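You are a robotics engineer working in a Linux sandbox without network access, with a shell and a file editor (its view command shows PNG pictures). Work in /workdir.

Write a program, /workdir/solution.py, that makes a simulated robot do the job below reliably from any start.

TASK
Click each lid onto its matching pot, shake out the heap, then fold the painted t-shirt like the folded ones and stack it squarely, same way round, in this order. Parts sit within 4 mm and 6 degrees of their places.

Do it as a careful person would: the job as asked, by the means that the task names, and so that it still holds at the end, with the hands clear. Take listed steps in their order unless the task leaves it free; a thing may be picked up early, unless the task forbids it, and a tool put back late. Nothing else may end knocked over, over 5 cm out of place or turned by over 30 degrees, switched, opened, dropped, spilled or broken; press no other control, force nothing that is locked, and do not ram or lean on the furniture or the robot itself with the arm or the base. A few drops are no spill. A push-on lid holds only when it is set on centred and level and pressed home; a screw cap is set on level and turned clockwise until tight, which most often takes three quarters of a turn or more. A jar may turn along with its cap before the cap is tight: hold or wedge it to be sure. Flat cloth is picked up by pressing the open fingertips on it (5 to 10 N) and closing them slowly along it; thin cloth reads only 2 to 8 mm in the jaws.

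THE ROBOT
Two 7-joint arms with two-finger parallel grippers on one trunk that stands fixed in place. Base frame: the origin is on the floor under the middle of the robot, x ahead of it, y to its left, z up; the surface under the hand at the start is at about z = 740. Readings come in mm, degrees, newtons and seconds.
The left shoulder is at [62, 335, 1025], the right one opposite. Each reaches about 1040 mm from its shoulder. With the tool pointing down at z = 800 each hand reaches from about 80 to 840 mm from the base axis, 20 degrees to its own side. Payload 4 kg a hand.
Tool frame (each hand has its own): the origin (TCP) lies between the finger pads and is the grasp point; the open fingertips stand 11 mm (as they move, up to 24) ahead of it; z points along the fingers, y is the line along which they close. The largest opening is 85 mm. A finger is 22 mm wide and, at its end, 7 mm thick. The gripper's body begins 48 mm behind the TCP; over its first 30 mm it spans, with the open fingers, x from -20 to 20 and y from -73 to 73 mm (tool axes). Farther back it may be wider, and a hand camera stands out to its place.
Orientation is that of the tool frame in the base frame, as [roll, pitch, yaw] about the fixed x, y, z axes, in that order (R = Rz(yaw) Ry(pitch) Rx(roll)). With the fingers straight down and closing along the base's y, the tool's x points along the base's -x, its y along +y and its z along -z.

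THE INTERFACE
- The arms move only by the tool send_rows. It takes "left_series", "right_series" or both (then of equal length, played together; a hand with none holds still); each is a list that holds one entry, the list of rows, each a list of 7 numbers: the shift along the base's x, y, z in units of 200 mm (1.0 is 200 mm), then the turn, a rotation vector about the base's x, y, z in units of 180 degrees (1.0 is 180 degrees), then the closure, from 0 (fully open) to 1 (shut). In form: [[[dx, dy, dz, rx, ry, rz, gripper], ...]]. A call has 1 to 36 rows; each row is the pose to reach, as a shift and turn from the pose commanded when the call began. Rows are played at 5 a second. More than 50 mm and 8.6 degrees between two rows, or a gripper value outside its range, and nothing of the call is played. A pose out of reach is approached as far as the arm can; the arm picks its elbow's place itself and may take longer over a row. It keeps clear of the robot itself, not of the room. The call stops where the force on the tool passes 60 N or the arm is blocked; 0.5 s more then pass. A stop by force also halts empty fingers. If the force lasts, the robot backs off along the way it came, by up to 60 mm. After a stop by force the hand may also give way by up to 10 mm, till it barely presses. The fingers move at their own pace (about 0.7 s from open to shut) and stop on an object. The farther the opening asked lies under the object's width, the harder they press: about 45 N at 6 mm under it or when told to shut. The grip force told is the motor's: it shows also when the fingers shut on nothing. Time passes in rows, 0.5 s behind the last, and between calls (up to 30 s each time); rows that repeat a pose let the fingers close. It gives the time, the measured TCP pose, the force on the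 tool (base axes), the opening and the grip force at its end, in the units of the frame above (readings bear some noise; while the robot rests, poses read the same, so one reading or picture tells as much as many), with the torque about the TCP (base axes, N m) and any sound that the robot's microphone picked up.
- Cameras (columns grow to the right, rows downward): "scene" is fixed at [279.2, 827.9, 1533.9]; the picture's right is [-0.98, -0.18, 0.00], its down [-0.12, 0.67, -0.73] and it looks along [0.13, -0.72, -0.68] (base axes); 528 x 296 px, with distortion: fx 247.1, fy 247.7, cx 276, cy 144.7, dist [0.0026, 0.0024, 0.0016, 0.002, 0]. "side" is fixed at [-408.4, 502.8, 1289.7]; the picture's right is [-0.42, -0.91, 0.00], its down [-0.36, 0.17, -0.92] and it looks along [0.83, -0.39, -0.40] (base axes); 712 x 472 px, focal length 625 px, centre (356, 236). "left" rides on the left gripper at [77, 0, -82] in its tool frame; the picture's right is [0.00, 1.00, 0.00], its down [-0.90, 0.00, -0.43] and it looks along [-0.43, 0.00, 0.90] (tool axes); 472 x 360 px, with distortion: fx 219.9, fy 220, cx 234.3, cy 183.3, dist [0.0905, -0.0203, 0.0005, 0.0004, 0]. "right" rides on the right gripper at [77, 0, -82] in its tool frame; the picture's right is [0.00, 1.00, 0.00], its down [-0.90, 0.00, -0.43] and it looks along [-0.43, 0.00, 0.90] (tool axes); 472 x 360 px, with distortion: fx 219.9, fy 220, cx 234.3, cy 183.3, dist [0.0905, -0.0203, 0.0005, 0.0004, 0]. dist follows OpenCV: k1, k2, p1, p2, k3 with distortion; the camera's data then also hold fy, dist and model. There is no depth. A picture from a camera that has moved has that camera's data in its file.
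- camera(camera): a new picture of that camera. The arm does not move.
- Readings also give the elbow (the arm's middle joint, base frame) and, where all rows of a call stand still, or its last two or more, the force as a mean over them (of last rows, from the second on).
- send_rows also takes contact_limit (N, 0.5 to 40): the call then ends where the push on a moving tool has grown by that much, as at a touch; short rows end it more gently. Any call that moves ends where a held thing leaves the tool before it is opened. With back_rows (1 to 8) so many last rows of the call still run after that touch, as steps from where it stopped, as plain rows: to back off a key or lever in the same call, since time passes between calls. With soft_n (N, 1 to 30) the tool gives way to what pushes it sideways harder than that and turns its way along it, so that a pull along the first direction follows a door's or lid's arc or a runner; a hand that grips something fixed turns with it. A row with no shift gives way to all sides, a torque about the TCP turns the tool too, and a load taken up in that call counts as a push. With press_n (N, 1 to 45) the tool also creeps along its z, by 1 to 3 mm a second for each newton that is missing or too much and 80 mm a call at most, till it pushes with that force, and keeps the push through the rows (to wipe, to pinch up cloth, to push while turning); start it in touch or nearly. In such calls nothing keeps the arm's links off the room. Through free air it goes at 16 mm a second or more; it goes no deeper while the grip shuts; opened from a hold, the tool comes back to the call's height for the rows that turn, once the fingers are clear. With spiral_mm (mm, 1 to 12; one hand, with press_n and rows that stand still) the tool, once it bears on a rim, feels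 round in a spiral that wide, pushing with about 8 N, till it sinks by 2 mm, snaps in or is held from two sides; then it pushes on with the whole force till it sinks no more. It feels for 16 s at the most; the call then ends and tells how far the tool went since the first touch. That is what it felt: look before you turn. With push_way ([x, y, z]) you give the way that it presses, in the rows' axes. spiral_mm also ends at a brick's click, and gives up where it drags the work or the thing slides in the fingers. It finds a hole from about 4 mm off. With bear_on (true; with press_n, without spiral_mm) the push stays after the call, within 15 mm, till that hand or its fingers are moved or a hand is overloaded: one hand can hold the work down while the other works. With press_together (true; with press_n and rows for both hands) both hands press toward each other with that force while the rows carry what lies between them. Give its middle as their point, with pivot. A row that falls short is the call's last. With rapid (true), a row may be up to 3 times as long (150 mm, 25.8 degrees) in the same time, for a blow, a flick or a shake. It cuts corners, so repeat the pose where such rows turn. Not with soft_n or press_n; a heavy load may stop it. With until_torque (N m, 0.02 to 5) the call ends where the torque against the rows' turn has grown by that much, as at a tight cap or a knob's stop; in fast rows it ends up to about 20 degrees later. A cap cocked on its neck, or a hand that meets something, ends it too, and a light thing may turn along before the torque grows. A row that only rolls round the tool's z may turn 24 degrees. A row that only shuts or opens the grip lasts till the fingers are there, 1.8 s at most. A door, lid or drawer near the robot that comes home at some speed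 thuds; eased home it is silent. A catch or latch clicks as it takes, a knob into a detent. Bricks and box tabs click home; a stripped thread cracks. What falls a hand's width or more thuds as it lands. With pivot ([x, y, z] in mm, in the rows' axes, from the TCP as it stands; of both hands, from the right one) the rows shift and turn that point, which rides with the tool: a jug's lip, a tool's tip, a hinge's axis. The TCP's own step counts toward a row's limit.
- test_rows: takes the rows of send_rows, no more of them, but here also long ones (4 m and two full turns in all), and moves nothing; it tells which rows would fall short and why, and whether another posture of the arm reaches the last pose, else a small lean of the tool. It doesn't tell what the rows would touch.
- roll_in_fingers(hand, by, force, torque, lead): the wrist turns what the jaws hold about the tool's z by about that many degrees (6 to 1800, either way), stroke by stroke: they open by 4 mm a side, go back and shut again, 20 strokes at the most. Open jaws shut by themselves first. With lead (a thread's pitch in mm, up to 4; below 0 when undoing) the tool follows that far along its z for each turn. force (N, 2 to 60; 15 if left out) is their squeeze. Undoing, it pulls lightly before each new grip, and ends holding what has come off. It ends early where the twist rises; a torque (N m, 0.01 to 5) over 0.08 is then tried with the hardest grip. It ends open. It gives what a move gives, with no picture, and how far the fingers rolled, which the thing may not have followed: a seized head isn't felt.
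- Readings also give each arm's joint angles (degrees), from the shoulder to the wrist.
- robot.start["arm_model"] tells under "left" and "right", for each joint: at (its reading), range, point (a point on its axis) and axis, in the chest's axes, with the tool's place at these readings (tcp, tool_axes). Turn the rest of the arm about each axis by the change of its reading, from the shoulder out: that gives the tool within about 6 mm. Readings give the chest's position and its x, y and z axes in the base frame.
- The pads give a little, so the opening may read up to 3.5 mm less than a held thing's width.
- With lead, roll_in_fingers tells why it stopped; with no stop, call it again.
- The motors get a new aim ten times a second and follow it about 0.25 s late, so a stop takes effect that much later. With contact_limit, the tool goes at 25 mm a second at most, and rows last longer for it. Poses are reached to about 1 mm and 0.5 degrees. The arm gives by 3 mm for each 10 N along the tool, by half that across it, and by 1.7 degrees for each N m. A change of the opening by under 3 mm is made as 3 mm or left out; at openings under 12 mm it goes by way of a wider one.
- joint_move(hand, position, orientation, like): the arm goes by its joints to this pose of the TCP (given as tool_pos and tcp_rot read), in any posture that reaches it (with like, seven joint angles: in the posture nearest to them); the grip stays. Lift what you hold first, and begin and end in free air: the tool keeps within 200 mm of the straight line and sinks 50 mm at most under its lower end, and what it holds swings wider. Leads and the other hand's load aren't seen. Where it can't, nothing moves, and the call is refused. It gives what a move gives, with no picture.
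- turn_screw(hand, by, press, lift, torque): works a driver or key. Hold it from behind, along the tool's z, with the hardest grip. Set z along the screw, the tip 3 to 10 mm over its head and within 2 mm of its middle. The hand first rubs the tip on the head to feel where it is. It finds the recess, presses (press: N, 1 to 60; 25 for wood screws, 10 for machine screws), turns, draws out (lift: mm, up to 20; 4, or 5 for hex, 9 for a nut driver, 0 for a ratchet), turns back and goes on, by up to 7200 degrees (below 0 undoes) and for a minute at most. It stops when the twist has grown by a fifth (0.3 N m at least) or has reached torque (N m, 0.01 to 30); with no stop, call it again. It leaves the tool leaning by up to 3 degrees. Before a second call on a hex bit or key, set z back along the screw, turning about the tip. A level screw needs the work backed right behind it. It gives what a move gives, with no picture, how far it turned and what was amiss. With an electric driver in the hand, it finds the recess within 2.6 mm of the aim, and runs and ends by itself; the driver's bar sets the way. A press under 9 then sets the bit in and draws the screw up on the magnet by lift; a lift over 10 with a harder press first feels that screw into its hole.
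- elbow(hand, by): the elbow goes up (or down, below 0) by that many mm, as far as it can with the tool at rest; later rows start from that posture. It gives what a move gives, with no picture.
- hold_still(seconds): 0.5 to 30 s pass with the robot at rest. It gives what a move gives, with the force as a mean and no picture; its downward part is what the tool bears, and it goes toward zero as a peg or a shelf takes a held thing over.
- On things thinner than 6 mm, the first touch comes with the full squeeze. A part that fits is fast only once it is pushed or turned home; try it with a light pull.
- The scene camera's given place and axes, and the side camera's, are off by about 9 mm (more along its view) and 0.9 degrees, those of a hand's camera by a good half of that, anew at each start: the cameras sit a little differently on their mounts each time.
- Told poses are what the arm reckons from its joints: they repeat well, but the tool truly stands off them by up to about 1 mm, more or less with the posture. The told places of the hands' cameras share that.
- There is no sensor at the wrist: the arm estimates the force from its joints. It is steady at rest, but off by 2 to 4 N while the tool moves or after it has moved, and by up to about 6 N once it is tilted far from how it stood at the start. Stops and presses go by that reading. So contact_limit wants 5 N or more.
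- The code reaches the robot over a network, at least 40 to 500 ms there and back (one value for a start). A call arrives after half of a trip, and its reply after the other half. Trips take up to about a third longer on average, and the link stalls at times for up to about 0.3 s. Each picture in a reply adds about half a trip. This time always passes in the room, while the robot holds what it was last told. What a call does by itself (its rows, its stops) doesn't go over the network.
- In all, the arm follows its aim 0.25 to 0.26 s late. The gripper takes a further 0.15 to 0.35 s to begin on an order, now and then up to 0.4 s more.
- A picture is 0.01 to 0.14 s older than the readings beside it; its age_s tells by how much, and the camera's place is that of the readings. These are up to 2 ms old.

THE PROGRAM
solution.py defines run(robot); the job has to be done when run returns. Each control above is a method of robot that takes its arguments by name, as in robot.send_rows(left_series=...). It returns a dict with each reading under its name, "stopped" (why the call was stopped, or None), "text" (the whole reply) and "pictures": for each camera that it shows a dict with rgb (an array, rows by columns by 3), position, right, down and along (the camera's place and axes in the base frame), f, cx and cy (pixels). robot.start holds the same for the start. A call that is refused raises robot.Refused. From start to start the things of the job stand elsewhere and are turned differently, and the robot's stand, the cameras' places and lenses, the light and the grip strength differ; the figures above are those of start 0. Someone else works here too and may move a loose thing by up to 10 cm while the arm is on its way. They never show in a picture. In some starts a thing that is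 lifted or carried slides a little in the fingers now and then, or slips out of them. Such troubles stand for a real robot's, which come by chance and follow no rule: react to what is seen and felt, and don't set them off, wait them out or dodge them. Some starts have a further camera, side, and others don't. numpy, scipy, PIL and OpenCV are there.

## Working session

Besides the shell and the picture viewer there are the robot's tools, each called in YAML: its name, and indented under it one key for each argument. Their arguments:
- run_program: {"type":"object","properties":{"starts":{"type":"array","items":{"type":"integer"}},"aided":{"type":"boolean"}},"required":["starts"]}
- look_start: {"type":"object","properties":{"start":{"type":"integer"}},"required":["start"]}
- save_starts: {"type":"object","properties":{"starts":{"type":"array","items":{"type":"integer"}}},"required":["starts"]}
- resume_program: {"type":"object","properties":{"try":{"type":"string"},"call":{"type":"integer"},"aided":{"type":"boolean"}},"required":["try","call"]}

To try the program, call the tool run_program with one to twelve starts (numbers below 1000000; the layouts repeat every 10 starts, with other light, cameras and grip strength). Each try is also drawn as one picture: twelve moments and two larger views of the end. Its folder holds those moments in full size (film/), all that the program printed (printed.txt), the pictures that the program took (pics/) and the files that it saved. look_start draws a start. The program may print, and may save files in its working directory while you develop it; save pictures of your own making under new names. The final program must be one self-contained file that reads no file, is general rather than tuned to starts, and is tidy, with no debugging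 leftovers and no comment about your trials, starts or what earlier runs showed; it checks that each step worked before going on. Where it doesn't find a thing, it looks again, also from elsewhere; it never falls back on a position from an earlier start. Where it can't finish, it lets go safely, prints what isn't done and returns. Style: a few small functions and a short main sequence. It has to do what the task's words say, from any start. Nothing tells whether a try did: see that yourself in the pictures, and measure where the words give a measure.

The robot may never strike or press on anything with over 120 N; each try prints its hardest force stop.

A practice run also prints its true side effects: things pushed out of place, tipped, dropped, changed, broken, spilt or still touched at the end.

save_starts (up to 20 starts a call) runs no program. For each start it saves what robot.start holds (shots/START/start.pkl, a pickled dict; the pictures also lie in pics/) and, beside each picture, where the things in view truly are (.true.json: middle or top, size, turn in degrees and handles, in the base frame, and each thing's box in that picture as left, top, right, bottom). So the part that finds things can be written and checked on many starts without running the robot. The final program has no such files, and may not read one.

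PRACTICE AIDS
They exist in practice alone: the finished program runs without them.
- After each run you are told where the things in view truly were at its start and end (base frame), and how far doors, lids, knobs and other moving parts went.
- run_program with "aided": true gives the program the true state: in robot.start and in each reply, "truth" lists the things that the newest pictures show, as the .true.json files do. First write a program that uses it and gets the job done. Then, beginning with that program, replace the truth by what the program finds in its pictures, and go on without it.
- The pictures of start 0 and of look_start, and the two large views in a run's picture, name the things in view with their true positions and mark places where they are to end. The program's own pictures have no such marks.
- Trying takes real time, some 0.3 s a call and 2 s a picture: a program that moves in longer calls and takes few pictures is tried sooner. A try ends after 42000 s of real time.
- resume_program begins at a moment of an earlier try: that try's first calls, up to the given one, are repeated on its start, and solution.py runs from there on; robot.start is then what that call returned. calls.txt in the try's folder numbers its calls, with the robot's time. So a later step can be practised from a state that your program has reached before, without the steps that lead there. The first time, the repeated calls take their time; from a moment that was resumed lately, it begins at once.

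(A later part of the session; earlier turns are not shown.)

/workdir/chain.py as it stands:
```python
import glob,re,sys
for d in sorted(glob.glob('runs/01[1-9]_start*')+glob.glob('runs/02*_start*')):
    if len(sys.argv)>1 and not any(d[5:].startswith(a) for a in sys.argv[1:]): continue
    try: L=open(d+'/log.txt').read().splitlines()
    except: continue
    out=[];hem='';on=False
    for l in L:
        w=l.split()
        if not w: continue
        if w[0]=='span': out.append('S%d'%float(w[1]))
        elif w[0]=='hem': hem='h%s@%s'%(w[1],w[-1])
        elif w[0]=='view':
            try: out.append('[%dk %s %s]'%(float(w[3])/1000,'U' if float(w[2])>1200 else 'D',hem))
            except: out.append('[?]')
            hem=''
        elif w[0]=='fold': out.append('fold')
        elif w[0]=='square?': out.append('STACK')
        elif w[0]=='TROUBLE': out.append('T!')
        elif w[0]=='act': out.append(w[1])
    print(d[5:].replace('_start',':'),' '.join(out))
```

run_program:
  starts: [5,107,116,8,139,133,131,100,104,138,125,112]
  aided: true

```text
start 5: the program ran to its end; ended at 621 s after 357 calls; force stops 0; side effects: none; picture: runs/028_start5/film.png
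truly, at the start (base frame, mm): fabric paint set middle [576.0, 406.0, 765.0], turned 3.0 degrees; red pot lid middle [421.0, 425.0, 752.0], turned -23.0 degrees; blue pot lid middle [403.0, 356.0, 752.0], turned -156.0 degrees; yellow pot lid middle [329.0, 413.0, 752.0], turned -136.0 degrees; painted t-shirt middle [742.0, -481.0, 772.0], its own corners (two of the hem, then the upper outer ends) [[706.0, -410.0, 741.0], [742.0, -473.0, 741.0], [671.0, -566.0, 741.0], [791.0, -400.0, 741.0]], the middle of its top edge [754.0, -567.0, 745.0], 21% lying open; paint set board middle [436.0, 419.0, 743.0], turned -89.0 degrees; folded t-shirt middle [476.0, -361.0, 771.0], turned -96.0 degrees
truly, at the end (base frame, mm): fabric paint set middle [577.0, 407.0, 765.0], turned 3.0 degrees; red pot lid middle [583.0, 339.0, 785.0], turned -25.0 degrees; blue pot lid middle [580.0, 407.0, 786.0], turned -154.0 degrees; yellow pot lid middle [576.0, 475.0, 787.0], turned -134.0 degrees; painted t-shirt middle [466.0, -362.0, 796.0], its own corners (two of the hem, then the upper outer ends) [[565.0, -335.0, 795.0], [539.0, -401.0, 802.0], [485.0, -414.0, 805.0], [506.0, -370.0, 790.0]], the middle of its top edge [569.0, -363.0, 784.0], 26% lying open; folded t-shirt middle [476.0, -361.0, 771.0], turned -96.0 degrees; paint set board middle [437.0, 419.0, 743.0], turned -89.0 degrees; folded t-shirt middle [482.0, -365.0, 750.0], turned -97.0 degrees

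start 107: the program ran to its end; ended at 868 s after 466 calls; force stops 0; side effects: none; picture: runs/028_start107/film.png
truly, at the start (base frame, mm): fabric paint set middle [370.0, 303.0, 767.0], turned -80.0 degrees; red pot lid middle [394.0, 451.0, 752.0], turned -75.0 degrees; blue pot lid middle [486.0, 403.0, 752.0], turned 7.0 degrees; yellow pot lid middle [325.0, 451.0, 752.0], turned 46.0 degrees; painted t-shirt middle [704.0, -542.0, 772.0], its own corners (two of the hem, then the upper outer ends) [[674.0, -468.0, 741.0], [705.0, -534.0, 741.0], [627.0, -621.0, 741.0], [759.0, -465.0, 741.0]], the middle of its top edge [710.0, -628.0, 745.0], 20% lying open; paint set board middle [385.0, 374.0, 743.0], turned -95.0 degrees; folded t-shirt middle [382.0, -369.0, 771.0], turned -62.0 degrees
truly, at the end (base frame, mm): fabric paint set middle [372.0, 303.0, 767.0], turned -80.0 degrees; red pot lid middle [305.0, 292.0, 788.0], turned -76.0 degrees; blue pot lid middle [372.0, 303.0, 788.0], turned 5.0 degrees; yellow pot lid middle [439.0, 315.0, 788.0], turned 46.0 degrees; painted t-shirt middle [374.0, -378.0, 796.0], its own corners (two of the hem, then the upper outer ends) [[440.0, -249.0, 793.0], [485.0, -366.0, 790.0], [409.0, -354.0, 804.0], [383.0, -358.0, 795.0]], the middle of its top edge [462.0, -326.0, 788.0], 27% lying open; folded t-shirt middle [382.0, -370.0, 771.0], turned -62.0 degrees; folded t-shirt middle [387.0, -370.0, 750.0], turned -63.0 degrees
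Not done: folding and stacking the shirt, as a hand did not get where it was sent: out of reach 612.5972004506714 {'left': array([253.        , 250.        , 960.        , 118.42125566,
        11.50556003, -21.06256149,  85.        ]), 'right': array([ 3.23300000e+02, -4.79300000e+02,  9.60000000e+02, -6.11005236e+01,
        4.76952511e-01,  3.77512830e-01,  3.60000000e+01])}.

start 116: the program ran to its end; ended at 808 s after 375 calls; force stops 0; side effects: none; picture: runs/028_start116/film.png
truly, at the start (base frame, mm): fabric paint set middle [419.0, 365.0, 767.0], turned -78.0 degrees; red pot lid middle [316.0, 443.0, 752.0], turned -77.0 degrees; blue pot lid middle [563.0, 496.0, 752.0], turned 39.0 degrees; yellow pot lid middle [374.0, 503.0, 750.0], turned 90.0 degrees; painted t-shirt middle [739.0, -455.0, 772.0], its own corners (two of the hem, then the upper outer ends) [[766.0, -381.0, 741.0], [745.0, -451.0, 741.0], [629.0, -463.0, 741.0], [832.0, -434.0, 741.0]], the middle of its top edge [686.0, -524.0, 745.0], 21% lying open; paint set board middle [446.0, 430.0, 743.0], turned -79.0 degrees; folded t-shirt middle [466.0, -316.0, 771.0], turned -98.0 degrees; folded t-shirt middle [473.0, -323.0, 750.0], turned -99.0 degrees
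truly, at the end (base frame, mm): fabric paint set middle [422.0, 364.0, 767.0], turned -77.0 degrees; red pot lid middle [356.0, 349.0, 788.0], turned -77.0 degrees; blue pot lid middle [422.0, 364.0, 788.0], turned 38.0 degrees; yellow pot lid middle [488.0, 379.0, 788.0], turned 91.0 degrees; painted t-shirt middle [461.0, -317.0, 796.0], its own corners (two of the hem, then the upper outer ends) [[563.0, -287.0, 786.0], [539.0, -366.0, 798.0], [509.0, -346.0, 811.0], [508.0, -317.0, 797.0]], the middle of its top edge [564.0, -336.0, 783.0], 27% lying open; folded t-shirt middle [466.0, -316.0, 771.0], turned -98.0 degrees; paint set board middle [448.0, 430.0, 743.0], turned -79.0 degrees; folded t-shirt middle [473.0, -323.0, 750.0], turned -99.0 degrees

start 8: the program ran to its end; ended at 453 s after 225 calls; force stops 0; side effects: none; picture: runs/028_start8/film.png
truly, at the start (base frame, mm): fabric paint set middle [612.0, 497.0, 766.0], turned -106.0 degrees; red pot lid middle [494.0, 651.0, 752.0], turned 8.0 degrees; blue pot lid middle [421.0, 517.0, 752.0], turned -52.0 degrees; yellow pot lid middle [391.0, 604.0, 751.0], turned 60.0 degrees; painted t-shirt middle [781.0, -290.0, 772.0], its own corners (two of the hem, then the upper outer ends) [[790.0, -211.0, 741.0], [786.0, -284.0, 741.0], [675.0, -322.0, 741.0], [866.0, -250.0, 741.0]], the middle of its top edge [744.0, -369.0, 745.0], 20% lying open; paint set board middle [526.0, 573.0, 743.0], turned -90.0 degrees; folded t-shirt middle [495.0, -204.0, 771.0], turned -84.0 degrees; folded t-shirt middle [504.0, -198.0, 750.0], turned -85.0 degrees
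truly, at the end (base frame, mm): fabric paint set middle [612.0, 497.0, 766.0], turned -106.0 degrees; red pot lid middle [494.0, 651.0, 752.0], turned 8.0 degrees; blue pot lid middle [421.0, 517.0, 752.0], turned -52.0 degrees; yellow pot lid middle [391.0, 604.0, 751.0], turned 60.0 degrees; painted t-shirt middle [486.0, -202.0, 795.0], its own corners (two of the hem, then the upper outer ends) [[567.0, -151.0, 792.0], [579.0, -240.0, 792.0], [555.0, -193.0, 800.0], [552.0, -204.0, 805.0]], the middle of its top edge [590.0, -199.0, 783.0], 28% lying open; paint set board middle [526.0, 573.0, 743.0], turned -90.0 degrees; folded t-shirt middle [495.0, -204.0, 771.0], turned -84.0 degrees; folded t-shirt middle [504.0, -198.0, 750.0], turned -85.0 degrees

start 139: the program ran to its end; ended at 810 s after 366 calls; force stops 0; side effects: none; picture: runs/028_start139/film.png
truly, at the start (base frame, mm): fabric paint set middle [409.0, 353.0, 767.0], turned -92.0 degrees; red pot lid middle [448.0, 431.0, 752.0], turned -9.0 degrees; blue pot lid middle [534.0, 406.0, 752.0], turned 179.0 degrees; yellow pot lid middle [279.0, 454.0, 751.0], turned 107.0 degrees; painted t-shirt middle [688.0, -504.0, 772.0], its own corners (two of the hem, then the upper outer ends) [[655.0, -432.0, 741.0], [689.0, -497.0, 741.0], [614.0, -586.0, 741.0], [740.0, -425.0, 741.0]], the middle of its top edge [697.0, -590.0, 745.0], 21% lying open; paint set board middle [411.0, 388.0, 743.0], turned -92.0 degrees; folded t-shirt middle [390.0, -312.0, 771.0], turned -97.0 degrees; folded t-shirt middle [396.0, -318.0, 750.0], turned -98.0 degrees
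truly, at the end (base frame, mm): fabric paint set middle [409.0, 353.0, 767.0], turned -92.0 degrees; red pot lid middle [448.0, 431.0, 752.0], turned -9.0 degrees; blue pot lid middle [534.0, 406.0, 752.0], turned 179.0 degrees; yellow pot lid middle [279.0, 454.0, 751.0], turned 107.0 degrees; painted t-shirt middle [567.0, 38.0, 745.0], its own corners (two of the hem, then the upper outer ends) [[325.0, 161.0, 742.0], [358.0, -102.0, 742.0], [695.0, -98.0, 741.0], [687.0, 189.0, 755.0]], the middle of its top edge [765.0, 46.0, 742.0], 88% lying open; folded t-shirt middle [388.0, -312.0, 771.0], turned -97.0 degrees; folded t-shirt middle [396.0, -318.0, 750.0], turned -98.0 degrees; paint set board middle [411.0, 388.0, 743.0], turned -92.0 degrees
Not done: folding and stacking the shirt, as .

start 133: the program ran to its end; ended at 759 s after 360 calls; force stops 0; side effects: none; picture: runs/028_start133/film.png
truly, at the start (base frame, mm): fabric paint set middle [382.0, 341.0, 766.0], turned 108.0 degrees; red pot lid middle [439.0, 431.0, 752.0], turned -177.0 degrees; blue pot lid middle [509.0, 488.0, 752.0], turned -63.0 degrees; yellow pot lid middle [324.0, 489.0, 752.0], turned 38.0 degrees; painted t-shirt middle [796.0, -524.0, 772.0], its own corners (two of the hem, then the upper outer ends) [[796.0, -444.0, 741.0], [800.0, -517.0, 741.0], [695.0, -567.0, 741.0], [876.0, -473.0, 741.0]], the middle of its top edge [769.0, -606.0, 745.0], 21% lying open; paint set board middle [430.0, 428.0, 743.0], turned -83.0 degrees; folded t-shirt middle [464.0, -335.0, 771.0], turned -96.0 degrees; folded t-shirt middle [471.0, -340.0, 750.0], turned -97.0 degrees
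truly, at the end (base frame, mm): fabric paint set middle [382.0, 341.0, 766.0], turned 108.0 degrees; red pot lid middle [439.0, 431.0, 752.0], turned -177.0 degrees; blue pot lid middle [509.0, 488.0, 752.0], turned -63.0 degrees; yellow pot lid middle [324.0, 489.0, 752.0], turned 38.0 degrees; painted t-shirt middle [448.0, -334.0, 796.0], its own corners (two of the hem, then the upper outer ends) [[545.0, -311.0, 791.0], [542.0, -384.0, 788.0], [476.0, -359.0, 810.0], [499.0, -339.0, 796.0]], the middle of its top edge [549.0, -345.0, 785.0], 26% lying open; folded t-shirt middle [464.0, -335.0, 771.0], turned -96.0 degrees; paint set board middle [430.0, 428.0, 743.0], turned -83.0 degrees; folded t-shirt middle [471.0, -340.0, 750.0], turned -97.0 degrees

start 131: the program ran to its end; ended at 654 s after 313 calls; force stops 0; side effects: none; picture: runs/028_start131/film.png
truly, at the start (base frame, mm): fabric paint set middle [405.0, 348.0, 766.0], turned -75.0 degrees; red pot lid middle [428.0, 469.0, 752.0], turned -96.0 degrees; blue pot lid middle [531.0, 447.0, 752.0], turned -60.0 degrees; yellow pot lid middle [369.0, 519.0, 750.0], turned -30.0 degrees; painted t-shirt middle [785.0, -482.0, 772.0], its own corners (two of the hem, then the upper outer ends) [[815.0, -409.0, 741.0], [792.0, -478.0, 741.0], [675.0, -486.0, 741.0], [878.0, -465.0, 741.0]], the middle of its top edge [730.0, -549.0, 745.0], 20% lying open; paint set board middle [424.0, 427.0, 743.0], turned -96.0 degrees; folded t-shirt middle [449.0, -346.0, 771.0], turned -72.0 degrees; folded t-shirt middle [455.0, -341.0, 750.0], turned -73.0 degrees
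truly, at the end (base frame, mm): fabric paint set middle [405.0, 348.0, 766.0], turned -75.0 degrees; red pot lid middle [428.0, 469.0, 752.0], turned -96.0 degrees; blue pot lid middle [531.0, 447.0, 752.0], turned -60.0 degrees; yellow pot lid middle [369.0, 519.0, 750.0], turned -30.0 degrees; painted t-shirt middle [437.0, -349.0, 798.0], its own corners (two of the hem, then the upper outer ends) [[511.0, -255.0, 783.0], [542.0, -399.0, 786.0], [461.0, -341.0, 809.0], [500.0, -335.0, 801.0]], the middle of its top edge [532.0, -308.0, 783.0], 26% lying open; folded t-shirt middle [449.0, -346.0, 771.0], turned -72.0 degrees; paint set board middle [424.0, 427.0, 743.0], turned -96.0 degrees; folded t-shirt middle [455.0, -341.0, 750.0], turned -73.0 degrees

start 100: the program ran to its end; ended at 748 s after 388 calls; force stops 0; side effects: none; picture: runs/028_start100/film.png
truly, at the start (base frame, mm): fabric paint set middle [512.0, 388.0, 765.0], turned 33.0 degrees; red pot lid middle [371.0, 515.0, 752.0], turned -156.0 degrees; blue pot lid middle [571.0, 530.0, 751.0], turned 100.0 degrees; yellow pot lid middle [307.0, 474.0, 750.0], turned 94.0 degrees; painted t-shirt middle [763.0, -448.0, 772.0], its own corners (two of the hem, then the upper outer ends) [[749.0, -369.0, 741.0], [766.0, -440.0, 741.0], [670.0, -508.0, 741.0], [833.0, -384.0, 741.0]], the middle of its top edge [750.0, -533.0, 745.0], 21% lying open; paint set board middle [447.0, 464.0, 743.0], turned -90.0 degrees; folded t-shirt middle [467.0, -260.0, 771.0], turned -69.0 degrees; folded t-shirt middle [473.0, -257.0, 750.0], turned -70.0 degrees
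truly, at the end (base frame, mm): fabric paint set middle [512.0, 388.0, 765.0], turned 33.0 degrees; red pot lid middle [371.0, 515.0, 752.0], turned -156.0 degrees; blue pot lid middle [571.0, 530.0, 751.0], turned 100.0 degrees; yellow pot lid middle [307.0, 474.0, 750.0], turned 94.0 degrees; painted t-shirt middle [449.0, -269.0, 793.0], its own corners (two of the hem, then the upper outer ends) [[528.0, -155.0, 798.0], [549.0, -271.0, 797.0], [492.0, -215.0, 787.0], [489.0, -293.0, 794.0]], the middle of its top edge [544.0, -225.0, 789.0], 28% lying open; paint set board middle [447.0, 464.0, 743.0], turned -90.0 degrees; folded t-shirt middle [465.0, -263.0, 771.0], turned -70.0 degrees; folded t-shirt middle [473.0, -257.0, 750.0], turned -70.0 degrees

start 104: the program ran to its end; ended at 616 s after 288 calls; force stops 0; side effects: none; picture: runs/028_start104/film.png
truly, at the start (base frame, mm): fabric paint set middle [431.0, 342.0, 766.0], turned 69.0 degrees; red pot lid middle [415.0, 469.0, 752.0], turned -22.0 degrees; blue pot lid middle [555.0, 448.0, 751.0], turned -12.0 degrees; yellow pot lid middle [311.0, 443.0, 752.0], turned -111.0 degrees; painted t-shirt middle [788.0, -467.0, 772.0], its own corners (two of the hem, then the upper outer ends) [[784.0, -388.0, 741.0], [792.0, -460.0, 741.0], [690.0, -516.0, 741.0], [865.0, -412.0, 741.0]], the middle of its top edge [766.0, -551.0, 745.0], 21% lying open; paint set board middle [420.0, 408.0, 743.0], turned -88.0 degrees; folded t-shirt middle [421.0, -374.0, 771.0], turned -100.0 degrees; folded t-shirt middle [427.0, -381.0, 750.0], turned -102.0 degrees
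truly, at the end (base frame, mm): fabric paint set middle [431.0, 342.0, 766.0], turned 69.0 degrees; red pot lid middle [415.0, 469.0, 752.0], turned -22.0 degrees; blue pot lid middle [555.0, 448.0, 751.0], turned -12.0 degrees; yellow pot lid middle [311.0, 443.0, 752.0], turned -111.0 degrees; painted t-shirt middle [410.0, -376.0, 797.0], its own corners (two of the hem, then the upper outer ends) [[517.0, -345.0, 791.0], [473.0, -407.0, 786.0], [459.0, -392.0, 812.0], [447.0, -426.0, 809.0]], the middle of its top edge [511.0, -392.0, 784.0], 25% lying open; folded t-shirt middle [421.0, -374.0, 771.0], turned -100.0 degrees; paint set board middle [420.0, 408.0, 743.0], turned -88.0 degrees; folded t-shirt middle [427.0, -381.0, 750.0], turned -102.0 degrees

start 138: the program ran to its end; ended at 792 s after 391 calls; force stops 0; side effects: none; picture: runs/028_start138/film.png
truly, at the start (base frame, mm): fabric paint set middle [612.0, 497.0, 766.0], turned -106.0 degrees; red pot lid middle [494.0, 651.0, 752.0], turned 8.0 degrees; blue pot lid middle [421.0, 517.0, 752.0], turned -52.0 degrees; yellow pot lid middle [391.0, 604.0, 751.0], turned 60.0 degrees; painted t-shirt middle [781.0, -290.0, 772.0], its own corners (two of the hem, then the upper outer ends) [[790.0, -211.0, 741.0], [786.0, -284.0, 741.0], [675.0, -322.0, 741.0], [866.0, -250.0, 741.0]], the middle of its top edge [744.0, -369.0, 745.0], 20% lying open; folded t-shirt middle [495.0, -204.0, 771.0], turned -84.0 degrees; folded t-shirt middle [504.0, -198.0, 750.0], turned -85.0 degrees; paint set board middle [526.0, 573.0, 743.0], turned -90.0 degrees
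truly, at the end (base frame, mm): fabric paint set middle [612.0, 497.0, 766.0], turned -106.0 degrees; red pot lid middle [494.0, 651.0, 752.0], turned 8.0 degrees; blue pot lid middle [421.0, 517.0, 752.0], turned -52.0 degrees; yellow pot lid middle [391.0, 604.0, 751.0], turned 60.0 degrees; painted t-shirt middle [489.0, -203.0, 795.0], its own corners (two of the hem, then the upper outer ends) [[557.0, -131.0, 784.0], [589.0, -239.0, 786.0], [524.0, -176.0, 791.0], [545.0, -219.0, 798.0]], the middle of its top edge [598.0, -189.0, 783.0], 28% lying open; folded t-shirt middle [495.0, -204.0, 771.0], turned -84.0 degrees; folded t-shirt middle [504.0, -198.0, 750.0], turned -85.0 degrees; paint set board middle [526.0, 573.0, 743.0], turned -90.0 degrees
Not done: folding and stacking the shirt, as .

start 125: the program ran to its end; ended at 480 s after 245 calls; force stops 0; side effects: none; picture: runs/028_start125/film.png
truly, at the start (base frame, mm): fabric paint set middle [576.0, 406.0, 765.0], turned 3.0 degrees; red pot lid middle [421.0, 425.0, 752.0], turned -23.0 degrees; blue pot lid middle [403.0, 356.0, 752.0], turned -156.0 degrees; yellow pot lid middle [329.0, 414.0, 752.0], turned -136.0 degrees; painted t-shirt middle [742.0, -481.0, 772.0], its own corners (two of the hem, then the upper outer ends) [[706.0, -410.0, 741.0], [743.0, -473.0, 741.0], [671.0, -565.0, 741.0], [791.0, -400.0, 741.0]], the middle of its top edge [754.0, -567.0, 745.0], 21% lying open; paint set board middle [436.0, 419.0, 743.0], turned -89.0 degrees
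truly, at the end (base frame, mm): fabric paint set middle [576.0, 406.0, 765.0], turned 3.0 degrees; red pot lid middle [421.0, 425.0, 752.0], turned -23.0 degrees; blue pot lid middle [403.0, 356.0, 752.0], turned -156.0 degrees; yellow pot lid middle [329.0, 414.0, 752.0], turned -136.0 degrees; painted t-shirt middle [477.0, -365.0, 797.0], its own corners (two of the hem, then the upper outer ends) [[575.0, -311.0, 784.0], [566.0, -426.0, 786.0], [503.0, -404.0, 814.0], [531.0, -380.0, 797.0]], the middle of its top edge [584.0, -373.0, 783.0], 27% lying open; folded t-shirt middle [476.0, -360.0, 771.0], turned -96.0 degrees; paint set board middle [436.0, 419.0, 743.0], turned -89.0 degrees; folded t-shirt middle [483.0, -365.0, 750.0], turned -97.0 degrees

start 112: the program ran to its end; ended at 450 s after 232 calls; force stops 0; side effects: none; picture: runs/028_start112/film.png
truly, at the start (base frame, mm): fabric paint set middle [403.0, 384.0, 765.0], turned 86.0 degrees; red pot lid middle [376.0, 486.0, 752.0], turned -81.0 degrees; blue pot lid middle [527.0, 504.0, 752.0], turned -13.0 degrees; yellow pot lid middle [297.0, 556.0, 751.0], turned -143.0 degrees; painted t-shirt middle [709.0, -427.0, 772.0], its own corners (two of the hem, then the upper outer ends) [[694.0, -350.0, 741.0], [712.0, -420.0, 741.0], [617.0, -489.0, 741.0], [778.0, -363.0, 741.0]], the middle of its top edge [697.0, -514.0, 745.0], 21% lying open; paint set board middle [400.0, 472.0, 743.0], turned -92.0 degrees; folded t-shirt middle [418.0, -217.0, 771.0], turned -99.0 degrees; folded t-shirt middle [424.0, -224.0, 750.0], turned -101.0 degrees
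truly, at the end (base frame, mm): fabric paint set middle [403.0, 384.0, 765.0], turned 86.0 degrees; red pot lid middle [376.0, 486.0, 752.0], turned -81.0 degrees; blue pot lid middle [527.0, 504.0, 752.0], turned -13.0 degrees; yellow pot lid middle [297.0, 556.0, 751.0], turned -143.0 degrees; painted t-shirt middle [414.0, -218.0, 798.0], its own corners (two of the hem, then the upper outer ends) [[514.0, -174.0, 786.0], [480.0, -279.0, 789.0], [465.0, -258.0, 815.0], [465.0, -233.0, 791.0]], the middle of its top edge [520.0, -241.0, 783.0], 27% lying open; paint set board middle [400.0, 472.0, 743.0], turned -92.0 degrees; folded t-shirt middle [418.0, -217.0, 771.0], turned -99.0 degrees; folded t-shirt middle [424.0, -224.0, 750.0], turned -101.0 degrees
```

```bash
cd /workdir && cp -r src tmp/src_028 && python chain.py 028; for s in 5 107 116 8 139 133 131 100 104 138 125 112; do echo "== $s"; grep -E "^(variant|TROUBLE|square|pushed|packet final)" runs/028_start$s/log.txt | sed 's/np.float64//g' | cut -c1-220; done
```

```text
028:100 [31k U ] S401 T! KEEP S429 [65k D h3.9@-40] hem [130k U h2.8@2] sleeve2 [133k U h1.6@-6] hem [137k U h2.5@0] fold fold !halve_right T! KEEP S261 S414 T! [26k D ] S438 [83k D h8.5@13] diag [100k U h2.2@7] hem [142k U h2.9@0] fold fold STACK STACK
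028:104 [32k U ] S376 [106k U h2.5@6] hem [141k U h3.3@0] !tuck-1_right T! KEEP S348 [78k D h7.5@37] diag [62k D h4.7@-97] hem [117k U h2.8@-85] sleeve2 [110k U h2.4@3] hem [142k U h2.3@-1] fold fold STACK STACK
028:107 [32k U ] S398 [91k D h8.9@14] diag [101k D h1.9@1] hem T! KEEP S445 [88k D h9.0@-11] diag [101k U h2.1@-3] hem [138k U h1.9@0] fold fold T! T! T!
028:112 [30k U ] !one_right T! [26k D ] S297 S421 [81k D h8.8@-13] diag [91k U h2.6@-13] hem [138k U h3.4@-3] fold fold STACK STACK
028:116 [31k U ] S370 [107k U h2.1@10] hem [138k U h1.6@1] !unflat sleeve2 [143k U h1.7@2] fold fold STACK STACK
028:125 [33k U ] !left_tip S326 S394 [65k D h4.0@46] hem [105k D h4.7@-6] sleeve1 S405 [80k U h9.2@8] diag [109k U h2.5@-3] hem [139k U h2.6@2] fold fold STACK STACK
028:131 [32k U ] S397 [91k D h8.9@12] diag [102k U h1.7@0] hem [140k U h2.8@0] fold fold STACK STACK !redo T! S358 [81k U h4.1@-57] hem [134k U h3.0@3] fold fold STACK STACK
028:133 [32k U ] S393 [108k U h2.4@10] hem [141k U h2.4@1] fold fold STACK STACK !redo T! S354 [67k U h6.1@-62] hem [104k U h8.1@9] S386 [102k D h9.0@5] diag [99k D h2.4@-1] hem [142k U h2.6@0] fold fold STACK STACK
028:138 [30k U ] S416 [95k D h8.8@2] diag [98k D h2.5@7] hem [138k U h2.2@0] fold fold !halve_left T! KEEP T! S219 S411 [82k U h8.7@60] diag [60k U ] S373 [79k U h7.7@-33] diag [64k U h7.5@59] S398 [70k U h4.1@52] hem [139k U h2.6@-6] fold fold STACK
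028:139 [32k U ] S404 !tips_right T! KEEP S445 [88k D h9.5@-11] diag [102k D h2.5@0] hem T! KEEP S446 [86k D h8.8@-19] diag [101k U h2.3@-5] hem T! KEEP S421 [99k D h9.0@10] diag [105k D h1.9@3] hem [142k U h3.1@-1] fold fold STACK STACK !redo T! S363 [85k U h4.3@-60] hem
028:5 [32k U ] S404 [114k U h2.1@4] hem [139k U h2.4@-1] fold fold T! STACK STACK
028:8 [29k U ] S387 [99k U h3.0@5] hem !hem_left T! KEEP S417 [100k D h8.4@-11] diag [104k D h1.5@-2] hem [141k U h3.7@0] fold fold STACK STACK
== 5
variant 3 ['lids']
TROUBLE no print shows on the pile
packet final 604.1 [ 474. -359.] -5.7 188 210 804.2 [-1. 77.]
square? [7. 1.] [2. 1.] 24 [[-1.0, 7.0, 5.0, 5.0, 2.0, -3.0, -5.0], [4.0, 5.0, 2.0, -2.0, -5.0, -7.0, -7.0]]
pushed -1 [-60] [318.0, -429.9, 1341.9] [ 526. -507.  810.   -4.   -0.   -0.    0.]
packet final 618.7 [ 475. -359.] -4.1 187 212 805.1 [ 2. 77.]
square? [6. 0.] [2. 1.] 25 [[-6.0, 4.0, 5.0, 5.0, 0.0, -3.0, -7.0], [6.0, 5.0, 2.0, -2.0, -5.0, -7.0, -7.0]]
== 107
variant 1 ['lids']
TROUBLE a hand did not get where it was sent: stopped in row 3 (left hand): the held thing left the tool; the commanded pose is now the measured one 405.1235153351905 {'left': array([ 6.20000000e+02,  1.56520555e+02,  1.
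TROUBLE a hand did not get where it was sent: out of reach 995.9712696659477 {'left': array([ 380.,  600., 1120.,    0.,   10.,   10.,   85.])}
TROUBLE a hand did not get where it was sent: out of reach 612.5972004506714 {'left': array([253.        , 250.        , 960.        , 118.42125566,
TROUBLE a hand did not get where it was sent: out of reach 48.76108465928354 {'left': array([ 243.35056124, -338.35226789,  917.37720331,  118.42125566,
== 116
variant 2 ['lids', 'unflat']
packet final 769.2 [ 466. -316.] -7.3 194 212 804.8 [-5. 73.]
square? [10. -0.] [-2. -4.] 23 [[6.0, 9.0, 9.0, 4.0, -2.0, -6.0, -10.0], [9.0, 7.0, 4.0, -2.0, -8.0, -8.0, -8.0]]
pushed -1 [-90 -60 -30] [291.2, -407.0, 1367.9] [ 479. -461.  812.   -7.   -0.   -0.    0.]
pushed 1 [-90 -60] [329.9, -259.1, 1340.2] [ 541. -181.  812.   -6.   -0.   -0.    0.]
packet final 805.1 [ 468. -313.] -7.6 185 214 805.0 [-8. 74.]
square? [7. 2.] [-2. -4.] 23 [[1.0, 4.0, 3.0, 2.0, -2.0, -6.0, -9.0], [7.0, 5.0, 4.0, -5.0, -8.0, -8.0, -8.0]]
== 8
variant 3 ['hem left']
TROUBLE made to slip
packet final 414.9 [ 492. -204.] 6.2 202 211 810.5 [-6. 75.]
square? [12. -1.] [-4. -0.] 31 [[12.0, 12.0, 10.0, 4.0, -1.0, -7.0, -12.0], [8.0, 10.0, 9.0, 8.0, 4.0, -1.0, -4.0]]
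pushed -1 [-90 -60 -30] [326.1, -350.2, 1350.2] [ 538. -344.  809.    6.   -0.   -0.    0.]
pushed 1 [-90 -60 -30   0] [299.8, -190.2, 1340.9] [478. -58. 809.   6.  -0.  -0.   0.]
packet final 451.4 [ 492. -205.] 6.7 193 211 809.3 [-5. 75.]
square? [ 9. -0.] [-5.  0.] 30 [[8.0, 9.0, 8.0, 4.0, -1.0, -7.0, -12.0], [3.0, 6.0, 4.0, 2.0, 2.0, -3.0, -4.0]]
== 139
variant 1 ['tips right', 'redo']
TROUBLE made to slip
TROUBLE a hand did not get where it was sent: stopped in row 3 (left hand): the held thing left the tool; the commanded pose is now the measured one 406.322388497303 {'left': array([ 6.20000000e+02,  1.60255339e+02,  1.2
TROUBLE a hand did not get where it was sent: stopped in row 3 (right hand): the held thing left the tool; the commanded pose is now the measured one 394.40473764633435 {'left': array([ 6.20000000e+02,  1.57100097e+02,  
packet final 645.4 [ 388. -316.] -2.4 204 211 804.0 [ 3. 78.]
square? [15.  3.] [-4.  3.] 26 [[7.0, 11.0, 9.0, 4.0, -3.0, -10.0, -17.0], [11.0, 15.0, 12.0, 3.0, -4.0, -10.0, -13.0]]
pushed -1 [-90 -60 -30] [261.9, -418.9, 1383.2] [ 405. -459.  796.   -6.    0.   -0.    0.]
pushed 1 [-90 -60 -30] [288.1, -260.9, 1371.1] [ 436. -174.  797.   -6.    0.    0.    0.]
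packet final 678.5 [ 386. -316.] -4.4 194 216 804.6 [-0. 77.]
square? [9. 5.] [-5.  3.] 26 [[-1.0, 9.0, 8.0, 4.0, -3.0, -10.0, -15.0], [1.0, 7.0, 6.0, 3.0, -4.0, -10.0, -13.0]]
TROUBLE the shirt is not to be seen
== 133
variant 0 ['redo']
packet final 329.2 [ 461. -331.] -3.5 185 209 807.1 [-8. 77.]
square? [ 8. -1.] [-6.  2.] 29 [[-4.0, -1.0, 1.0, -1.0, -2.0, -5.0, -6.0], [-5.0, 8.0, 7.0, 4.0, -3.0, -6.0, -6.0]]
pushed 1 [-60 -30] [321.2, -270.0, 1349.0] [ 507. -194.  797.   -5.    0.   -0.    0.]
packet final 347.4 [ 460. -334.] -3.4 184 210 806.1 [-6. 77.]
square? [5. 1.] [-6.  3.] 28 [[-4.0, -1.0, 3.0, 0.0, -2.0, -5.0, -4.0], [-7.0, 3.0, 4.0, 2.0, -3.0, -6.0, -6.0]]
TROUBLE the shirt is not to be seen
packet final 737.7 [ 457. -333.] -1.5 185 213 805.5 [-1. 76.]
square? [8. 5.] [-4.  5.] 27 [[-4.0, 1.0, -0.0, -5.0, -5.0, -6.0, -6.0], [3.0, 8.0, 7.0, -0.0, -7.0, -10.0, -10.0]]
pushed 1 [-60 -30] [320.0, -266.9, 1348.9] [ 505. -194.  796.   -5.    0.   -0.    0.]
packet final 756.9 [ 459. -334.] -3.1 181 213 806.2 [-3. 77.]
square? [3. 5.] [-4.  5.] 28 [[-4.0, 1.0, -0.0, -5.0, -5.0, -6.0, -8.0], [0.0, 3.0, 2.0, -3.0, -7.0, -10.0, -11.0]]
== 131
variant 3 ['redo']
packet final 350.6 [ 448. -350.] 22.9 212 217 801.1 [15. 75.]
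square? [19.  8.] [7. 1.] 19 [[4.0, 18.0, 7.0, -1.0, -0.0, -3.0, -8.0], [16.0, 17.0, 11.0, 6.0, 3.0, -1.0, -3.0]]
pushed -1 [-60 -30] [312.0, -429.0, 1347.0] [ 525. -470.  811.   19.   -0.    0.    0.]
pushed 1 [-90 -60 -30   0] [260.2, -285.0, 1391.9] [ 401. -210.  812.   20.   -0.   -0.    0.]
packet final 385.7 [ 449. -350.] 22.9 200 218 801.4 [16. 75.]
square? [13.  8.] [7. 1.] 19 [[7.0, 11.0, 0.0, 1.0, -0.0, -3.0, -8.0], [11.0, 11.0, 8.0, 4.0, 1.0, -1.0, -3.0]]
TROUBLE the shirt is not to be seen
packet final 620.8 [ 446. -340.] 18.8 197 211 807.3 [-10.  77.]
square? [16.  1.] [-2.  1.] 25 [[-0.0, 6.0, 4.0, -0.0, -2.0, -8.0, -7.0], [6.0, 16.0, 16.0, 10.0, 1.0, -5.0, -7.0]]
pushed -1 [-60] [327.1, -420.1, 1337.0] [ 553. -459.  813.   20.    0.    0.    0.]
pushed 1 [-90 -60 -30   0] [259.1, -283.1, 1393.2] [ 400. -211.  812.   20.   -0.   -0.    0.]
packet final 651.4 [ 447. -342.] 18.8 186 210 809.2 [-7. 75.]
square? [ 8. -0.] [-3. -1.] 27 [[-3.0, 1.0, 2.0, -2.0, -4.0, -8.0, -8.0], [3.0, 8.0, 6.0, 5.0, -0.0, -8.0, -8.0]]
== 100
variant 1 ['halve right']
TROUBLE the cloth is not in the fingers
TROUBLE made to slip
TROUBLE a hand did not get where it was sent: stopped in row 3 (left hand): the held thing left the tool; the commanded pose is now the measured one 335.5220738767163 {'left': array([ 620.        ,  257.40242284, 1170.  
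packet final 718.3 [ 462. -263.] 21.8 202 216 804.1 [-1. 83.]
square? [14.  7.] [-1. 10.] 26 [[0.0, 14.0, 10.0, 6.0, 3.0, -2.0, -5.0], [10.0, 10.0, 7.0, 3.0, 0.0, -3.0, -4.0]]
pushed -1 [-60 -30   0] [320.0, -390.0, 1350.0] [ 518. -392.  797.   21.   -0.    0.    0.]
pushed 1 [-90 -60 -30] [294.0, -229.8, 1360.0] [ 443. -116.  797.   21.    0.    0.    0.]
packet final 746.8 [ 461. -264.] 23.2 194 218 803.4 [ 2. 84.]
square? [10. 11.] [-2. 13.] 25 [[-8.0, 10.0, 9.0, 6.0, 4.0, 0.0, -4.0], [2.0, 7.0, 3.0, 2.0, 0.0, -3.0, -4.0]]
== 104
variant 2 ['tuck-1 right']
TROUBLE made to slip
packet final 594.8 [ 415. -378.] -6.7 185 215 808.7 [-1. 70.]
square? [9. 4.] [-10.  -0.] 24 [[1.0, 8.0, 8.0, 4.0, 0.0, -4.0, -10.0], [-1.0, 2.0, -2.0, -6.0, -8.0, -8.0, -13.0]]
pushed -1 [-60 -30] [265.0, -431.9, 1378.1] [ 430. -518.  815.   -9.    0.   -0.    0.]
packet final 613.2 [ 416. -374.] -7.5 179 215 809.5 [-6. 69.]
square? [3. 4.] [-10.  -2.] 25 [[-5.0, 3.0, 1.0, 2.0, -1.0, -4.0, -10.0], [-1.0, 2.0, -3.0, -6.0, -9.0, -10.0, -13.0]]
== 138
variant 3 ['halve left']
TROUBLE made to slip
TROUBLE the fingers do not catch the cloth
packet final 774.2 [ 496. -201.] 8.1 196 220 805.3 [-9. 69.]
square? [13.  6.] [-7. -9.] 22 [[5.0, 6.0, 5.0, 1.0, -5.0, -5.0, -7.0], [9.0, 12.0, 11.0, 5.0, -1.0, -7.0, -8.0]]
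pushed -1 [-90 -60] [341.0, -346.9, 1338.1] [ 572. -337.  814.    7.    0.    0.    0.]
== 125
variant 1 ['left tip']
packet final 458.6 [ 486. -366.] -2.9 189 213 812.0 [ 0. 70.]
square? [10.  7.] [ -5. -16.] 26 [[6.0, 10.0, 8.0, 3.0, 0.0, -3.0, -6.0], [1.0, 2.0, 0.0, -2.0, -4.0, -6.0, -5.0]]
pushed -1 [-90 -60 -30] [305.9, -434.8, 1350.0] [ 500. -506.  804.   -4.    0.    0.    0.]
packet final 477.9 [ 487. -364.] -2.9 187 215 811.3 [-2. 71.]
square? [7. 9.] [ -6. -15.] 25 [[3.0, 7.0, 6.0, 3.0, -1.0, -3.0, -8.0], [3.0, 2.0, 0.0, -2.0, -4.0, -6.0, -5.0]]
== 112
variant 2 ['one right']
TROUBLE made to slip
packet final 409.8 [ 418. -219.] -8.4 203 214 804.9 [-9. 76.]
square? [18.  1.] [-11.  -0.] 25 [[17.0, 17.0, 15.0, 9.0, -2.0, -11.0, -16.0], [9.0, 10.0, 8.0, 2.0, -2.0, -9.0, -10.0]]
pushed -1 [-90 -60 -30   0] [252.1, -356.1, 1398.1] [ 398. -357.  810.   -8.   -0.    1.    0.]
pushed 1 [-90 -60 -30] [292.9, -200.0, 1350.0] [468. -79. 810.  -8.   0.  -0.   0.]
packet final 447.8 [ 419. -216.] -8.6 194 215 804.0 [-13.  77.]
square? [10.  2.] [-11.  -0.] 24 [[7.0, 10.0, 10.0, 6.0, -2.0, -8.0, -13.0], [7.0, 7.0, 6.0, 2.0, -2.0, -6.0, -10.0]]
```

```bash
cd /workdir && sed 's/np.float64//g' runs/028_start107/log.txt | tail -32 | cut -c1-260; tail -25 runs/028_start107/calls.txt | cut -c1-250
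```

```text
fold 787.6 [[-10, -10, -8, -5, 2, 2, 4, 4, 4, 7, 7, 7, 7, 7, 9, 12, -1, -4]] 6 449
print -5.049862568915735 242.59139952994553 2.605074238086937
elbow left -1 [55.8, 336.9, 1446.0] [465.0, 190.0, 1183.0, -0.0, 25.0, 0.0, 85.0] [22.1, -0.8, -4.7, 87.5, 11.6, 71.0, -28.4]
elbow right 31 [180.1, -238.9, 1418.1] [463.0, -130.0, 1198.0, -0.0, 0.0, -0.0, 85.0] [39.7, 20.6, 23.6, 54.0, -8.3, 106.4, -20.1]
pinch 798.9 ('left', [369.0, 126.0, 765.0, -3.0, 20.0, -1.0, 36.0], [-0.8, -19.4, 3.0], 4.5, [-0.1, -0.2, 6.2]) ('right', [730.0, 99.0, 765.0, 11.0, 20.0, 4.0, 36.0], [4.0, -14.4, 3.2], 3.6, [-1.1, 2.4, 7.0]) None
elbow left 3 [168.0, 235.9, 1420.8] [369.0, 129.0, 846.0, -4.0, 20.0, -2.0, 36.0] [43.2, 19.8, 0.4, 135.1, 55.2, 14.4, -91.9]
elbow right 30 [354.0, -82.1, 1196.1] [731.0, 105.0, 845.0, 12.0, 21.0, 6.0, 36.0] [41.0, 65.7, 18.5, 37.3, -10.4, 57.4, -20.7]
fold 811.6 [[4, 4, 6, 6, 10, 11, 10, 12, 11, 10, 9, 9, 6, 10, 11, 3, -8, -9], [1, 2, 3, 6, 7, 6, 5, 5, 6, 5, 6, 5, 5, 6, 7, 6, 5, 6]] -3 451
elbow left -2 [56.1, 335.9, 1445.9] [465.0, 190.0, 1183.0, 0.0, 25.0, -0.0, 85.0] [0.7, -0.1, -25.6, 86.8, 11.2, 70.9, -28.0]
elbow right 30 [180.9, -240.0, 1418.0] [463.0, -129.0, 1199.0, -0.0, 0.0, -0.0, 85.0] [38.9, 20.6, 22.0, 53.8, -7.7, 106.5, -20.6]
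unwound right 823.8 [-10.5, 3.3, 2.1, 84.4, -0.4, 92.4, 12.6]
elbow right -1 [82.9, -339.9, 1445.1] [391.0, -400.0, 1148.0, 0.0, 0.0, 0.0, 85.0] [-10.5, 3.3, 2.1, 84.4, -0.4, 92.4, 12.6]
elbow right -1 [82.9, -339.9, 1445.1] [391.0, -400.0, 1148.0, 0.0, -0.0, -0.0, 85.0] [-10.2, 3.3, 1.9, 84.4, 0.1, 92.4, 12.1]
packet pile 828.6 [ 383. -369.] 28.6 177 210 782.4 [-2. 78.]
elbow left -3 [83.1, 348.1, 1445.0] [380.0, 600.0, 1120.0, -0.0, 10.0, 10.0, 85.0] [-26.5, 3.7, 13.5, 90.9, 0.8, 71.3, 39.8]
elbow right -8 [100.9, -328.8, 1444.1] [390.0, -209.0, 1148.0, 0.0, -0.0, -0.0, 85.0] [8.8, 5.7, -12.7, 81.9, 1.3, 92.6, -21.5]
pinch 840.5 ('left', [557.0, 100.0, 753.0, 87.0, -1.0, -24.0, 85.0], [41.1, 1.6, 15.8], 7.5, [-2.9, 0.0, 8.1]) ('right', [550.0, -34.0, 750.0, -93.0, -0.0, -0.0, 85.0], [43.2, -1.9, 18.5], 8.4, [-3.1, 0.0, 8.9]) None
carried [7.2, 7.5] [[292.0, 227.0, 1361.0], [298.0, -144.0, 1318.0]]
carried [7.2, 7.5] [[180.1, 68.0, 1331.0], [262.0, -283.0, 1391.1]]
carried [7.2, 7.5] [[52.9, -17.1, 1262.0], [240.0, -354.1, 1404.9]]
short 19.628635211645353 {'left': array([ 253.01597626, -356.54882703,  892.02839464,  118.40627892,
         11.83120217,  -20.88678672,   36.        ]), 'right': array([ 3.22742995e+02, -4.78825551e+02,  8.92017518e+02, -6.11000000e+01,
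        4.37732264e-01,  2.41641192e-01,  3.60000000e+01])}
elbow left -89 [45.9, 0.1, 1285.0] [253.0, -356.0, 872.0, 118.0, 12.0, -21.0, 36.0] [93.6, 51.3, 34.2, 71.0, -30.8, 42.1, -175.1]
TROUBLE a hand did not get where it was sent: out of reach 995.9712696659477 {'left': array([ 380.,  600., 1120.,    0.,   10.,   10.,   85.])}
TROUBLE a hand did not get where it was sent: out of reach 612.5972004506714 {'left': array([253.        , 250.        , 960.        , 118.42125566,
        11.50556003, -21.06256149,  85.        ]), 'right': array([ 3.23300000e+02, -4.79300000e+02,  9.60000000e+02, -6.11005236e+01,
        4.76952511e-01,  3.77512830e-01,  3.60000000e+01])}
unwound right 864.9 [1.5, -0.6, -3.7, 94.4, 0.7, 76.3, -5.3]
elbow right 0 [55.0, -336.0, 1445.9] [420.0, -299.0, 1120.0, 0.0, 10.0, 0.0, 56.0] [1.5, -0.6, -3.7, 94.4, 0.7, 76.3, -5.3]
TROUBLE a hand did not get where it was sent: out of reach 48.76108465928354 {'left': array([ 243.35056124, -338.35226789,  917.37720331,  118.42125566,
         11.50556003,  -21.06256149,   85.        ])}
442 820.2 s camera
443 821.3 s send_rows
444 823.8 s joint_move
445 825.1 s send_rows
446 826.4 s hold_still
447 826.6 s camera
448 828.6 s send_rows
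449 829.8 s hold_still
450 830.0 s camera
451 834.2 s send_rows
452 836.3 s send_rows
453 840.5 s send_rows
454 840.7 s camera
455 843.7 s send_rows
456 847.3 s send_rows
457 851.6 s send_rows
458 854.7 s send_rows
459 855.7 s send_rows
460 856.6 s send_rows
461 858.3 s send_rows
462 860.5 s send_rows
463 861.4 s send_rows
464 864.9 s joint_move
465 866.3 s send_rows
466 867.6 s send_rows
```

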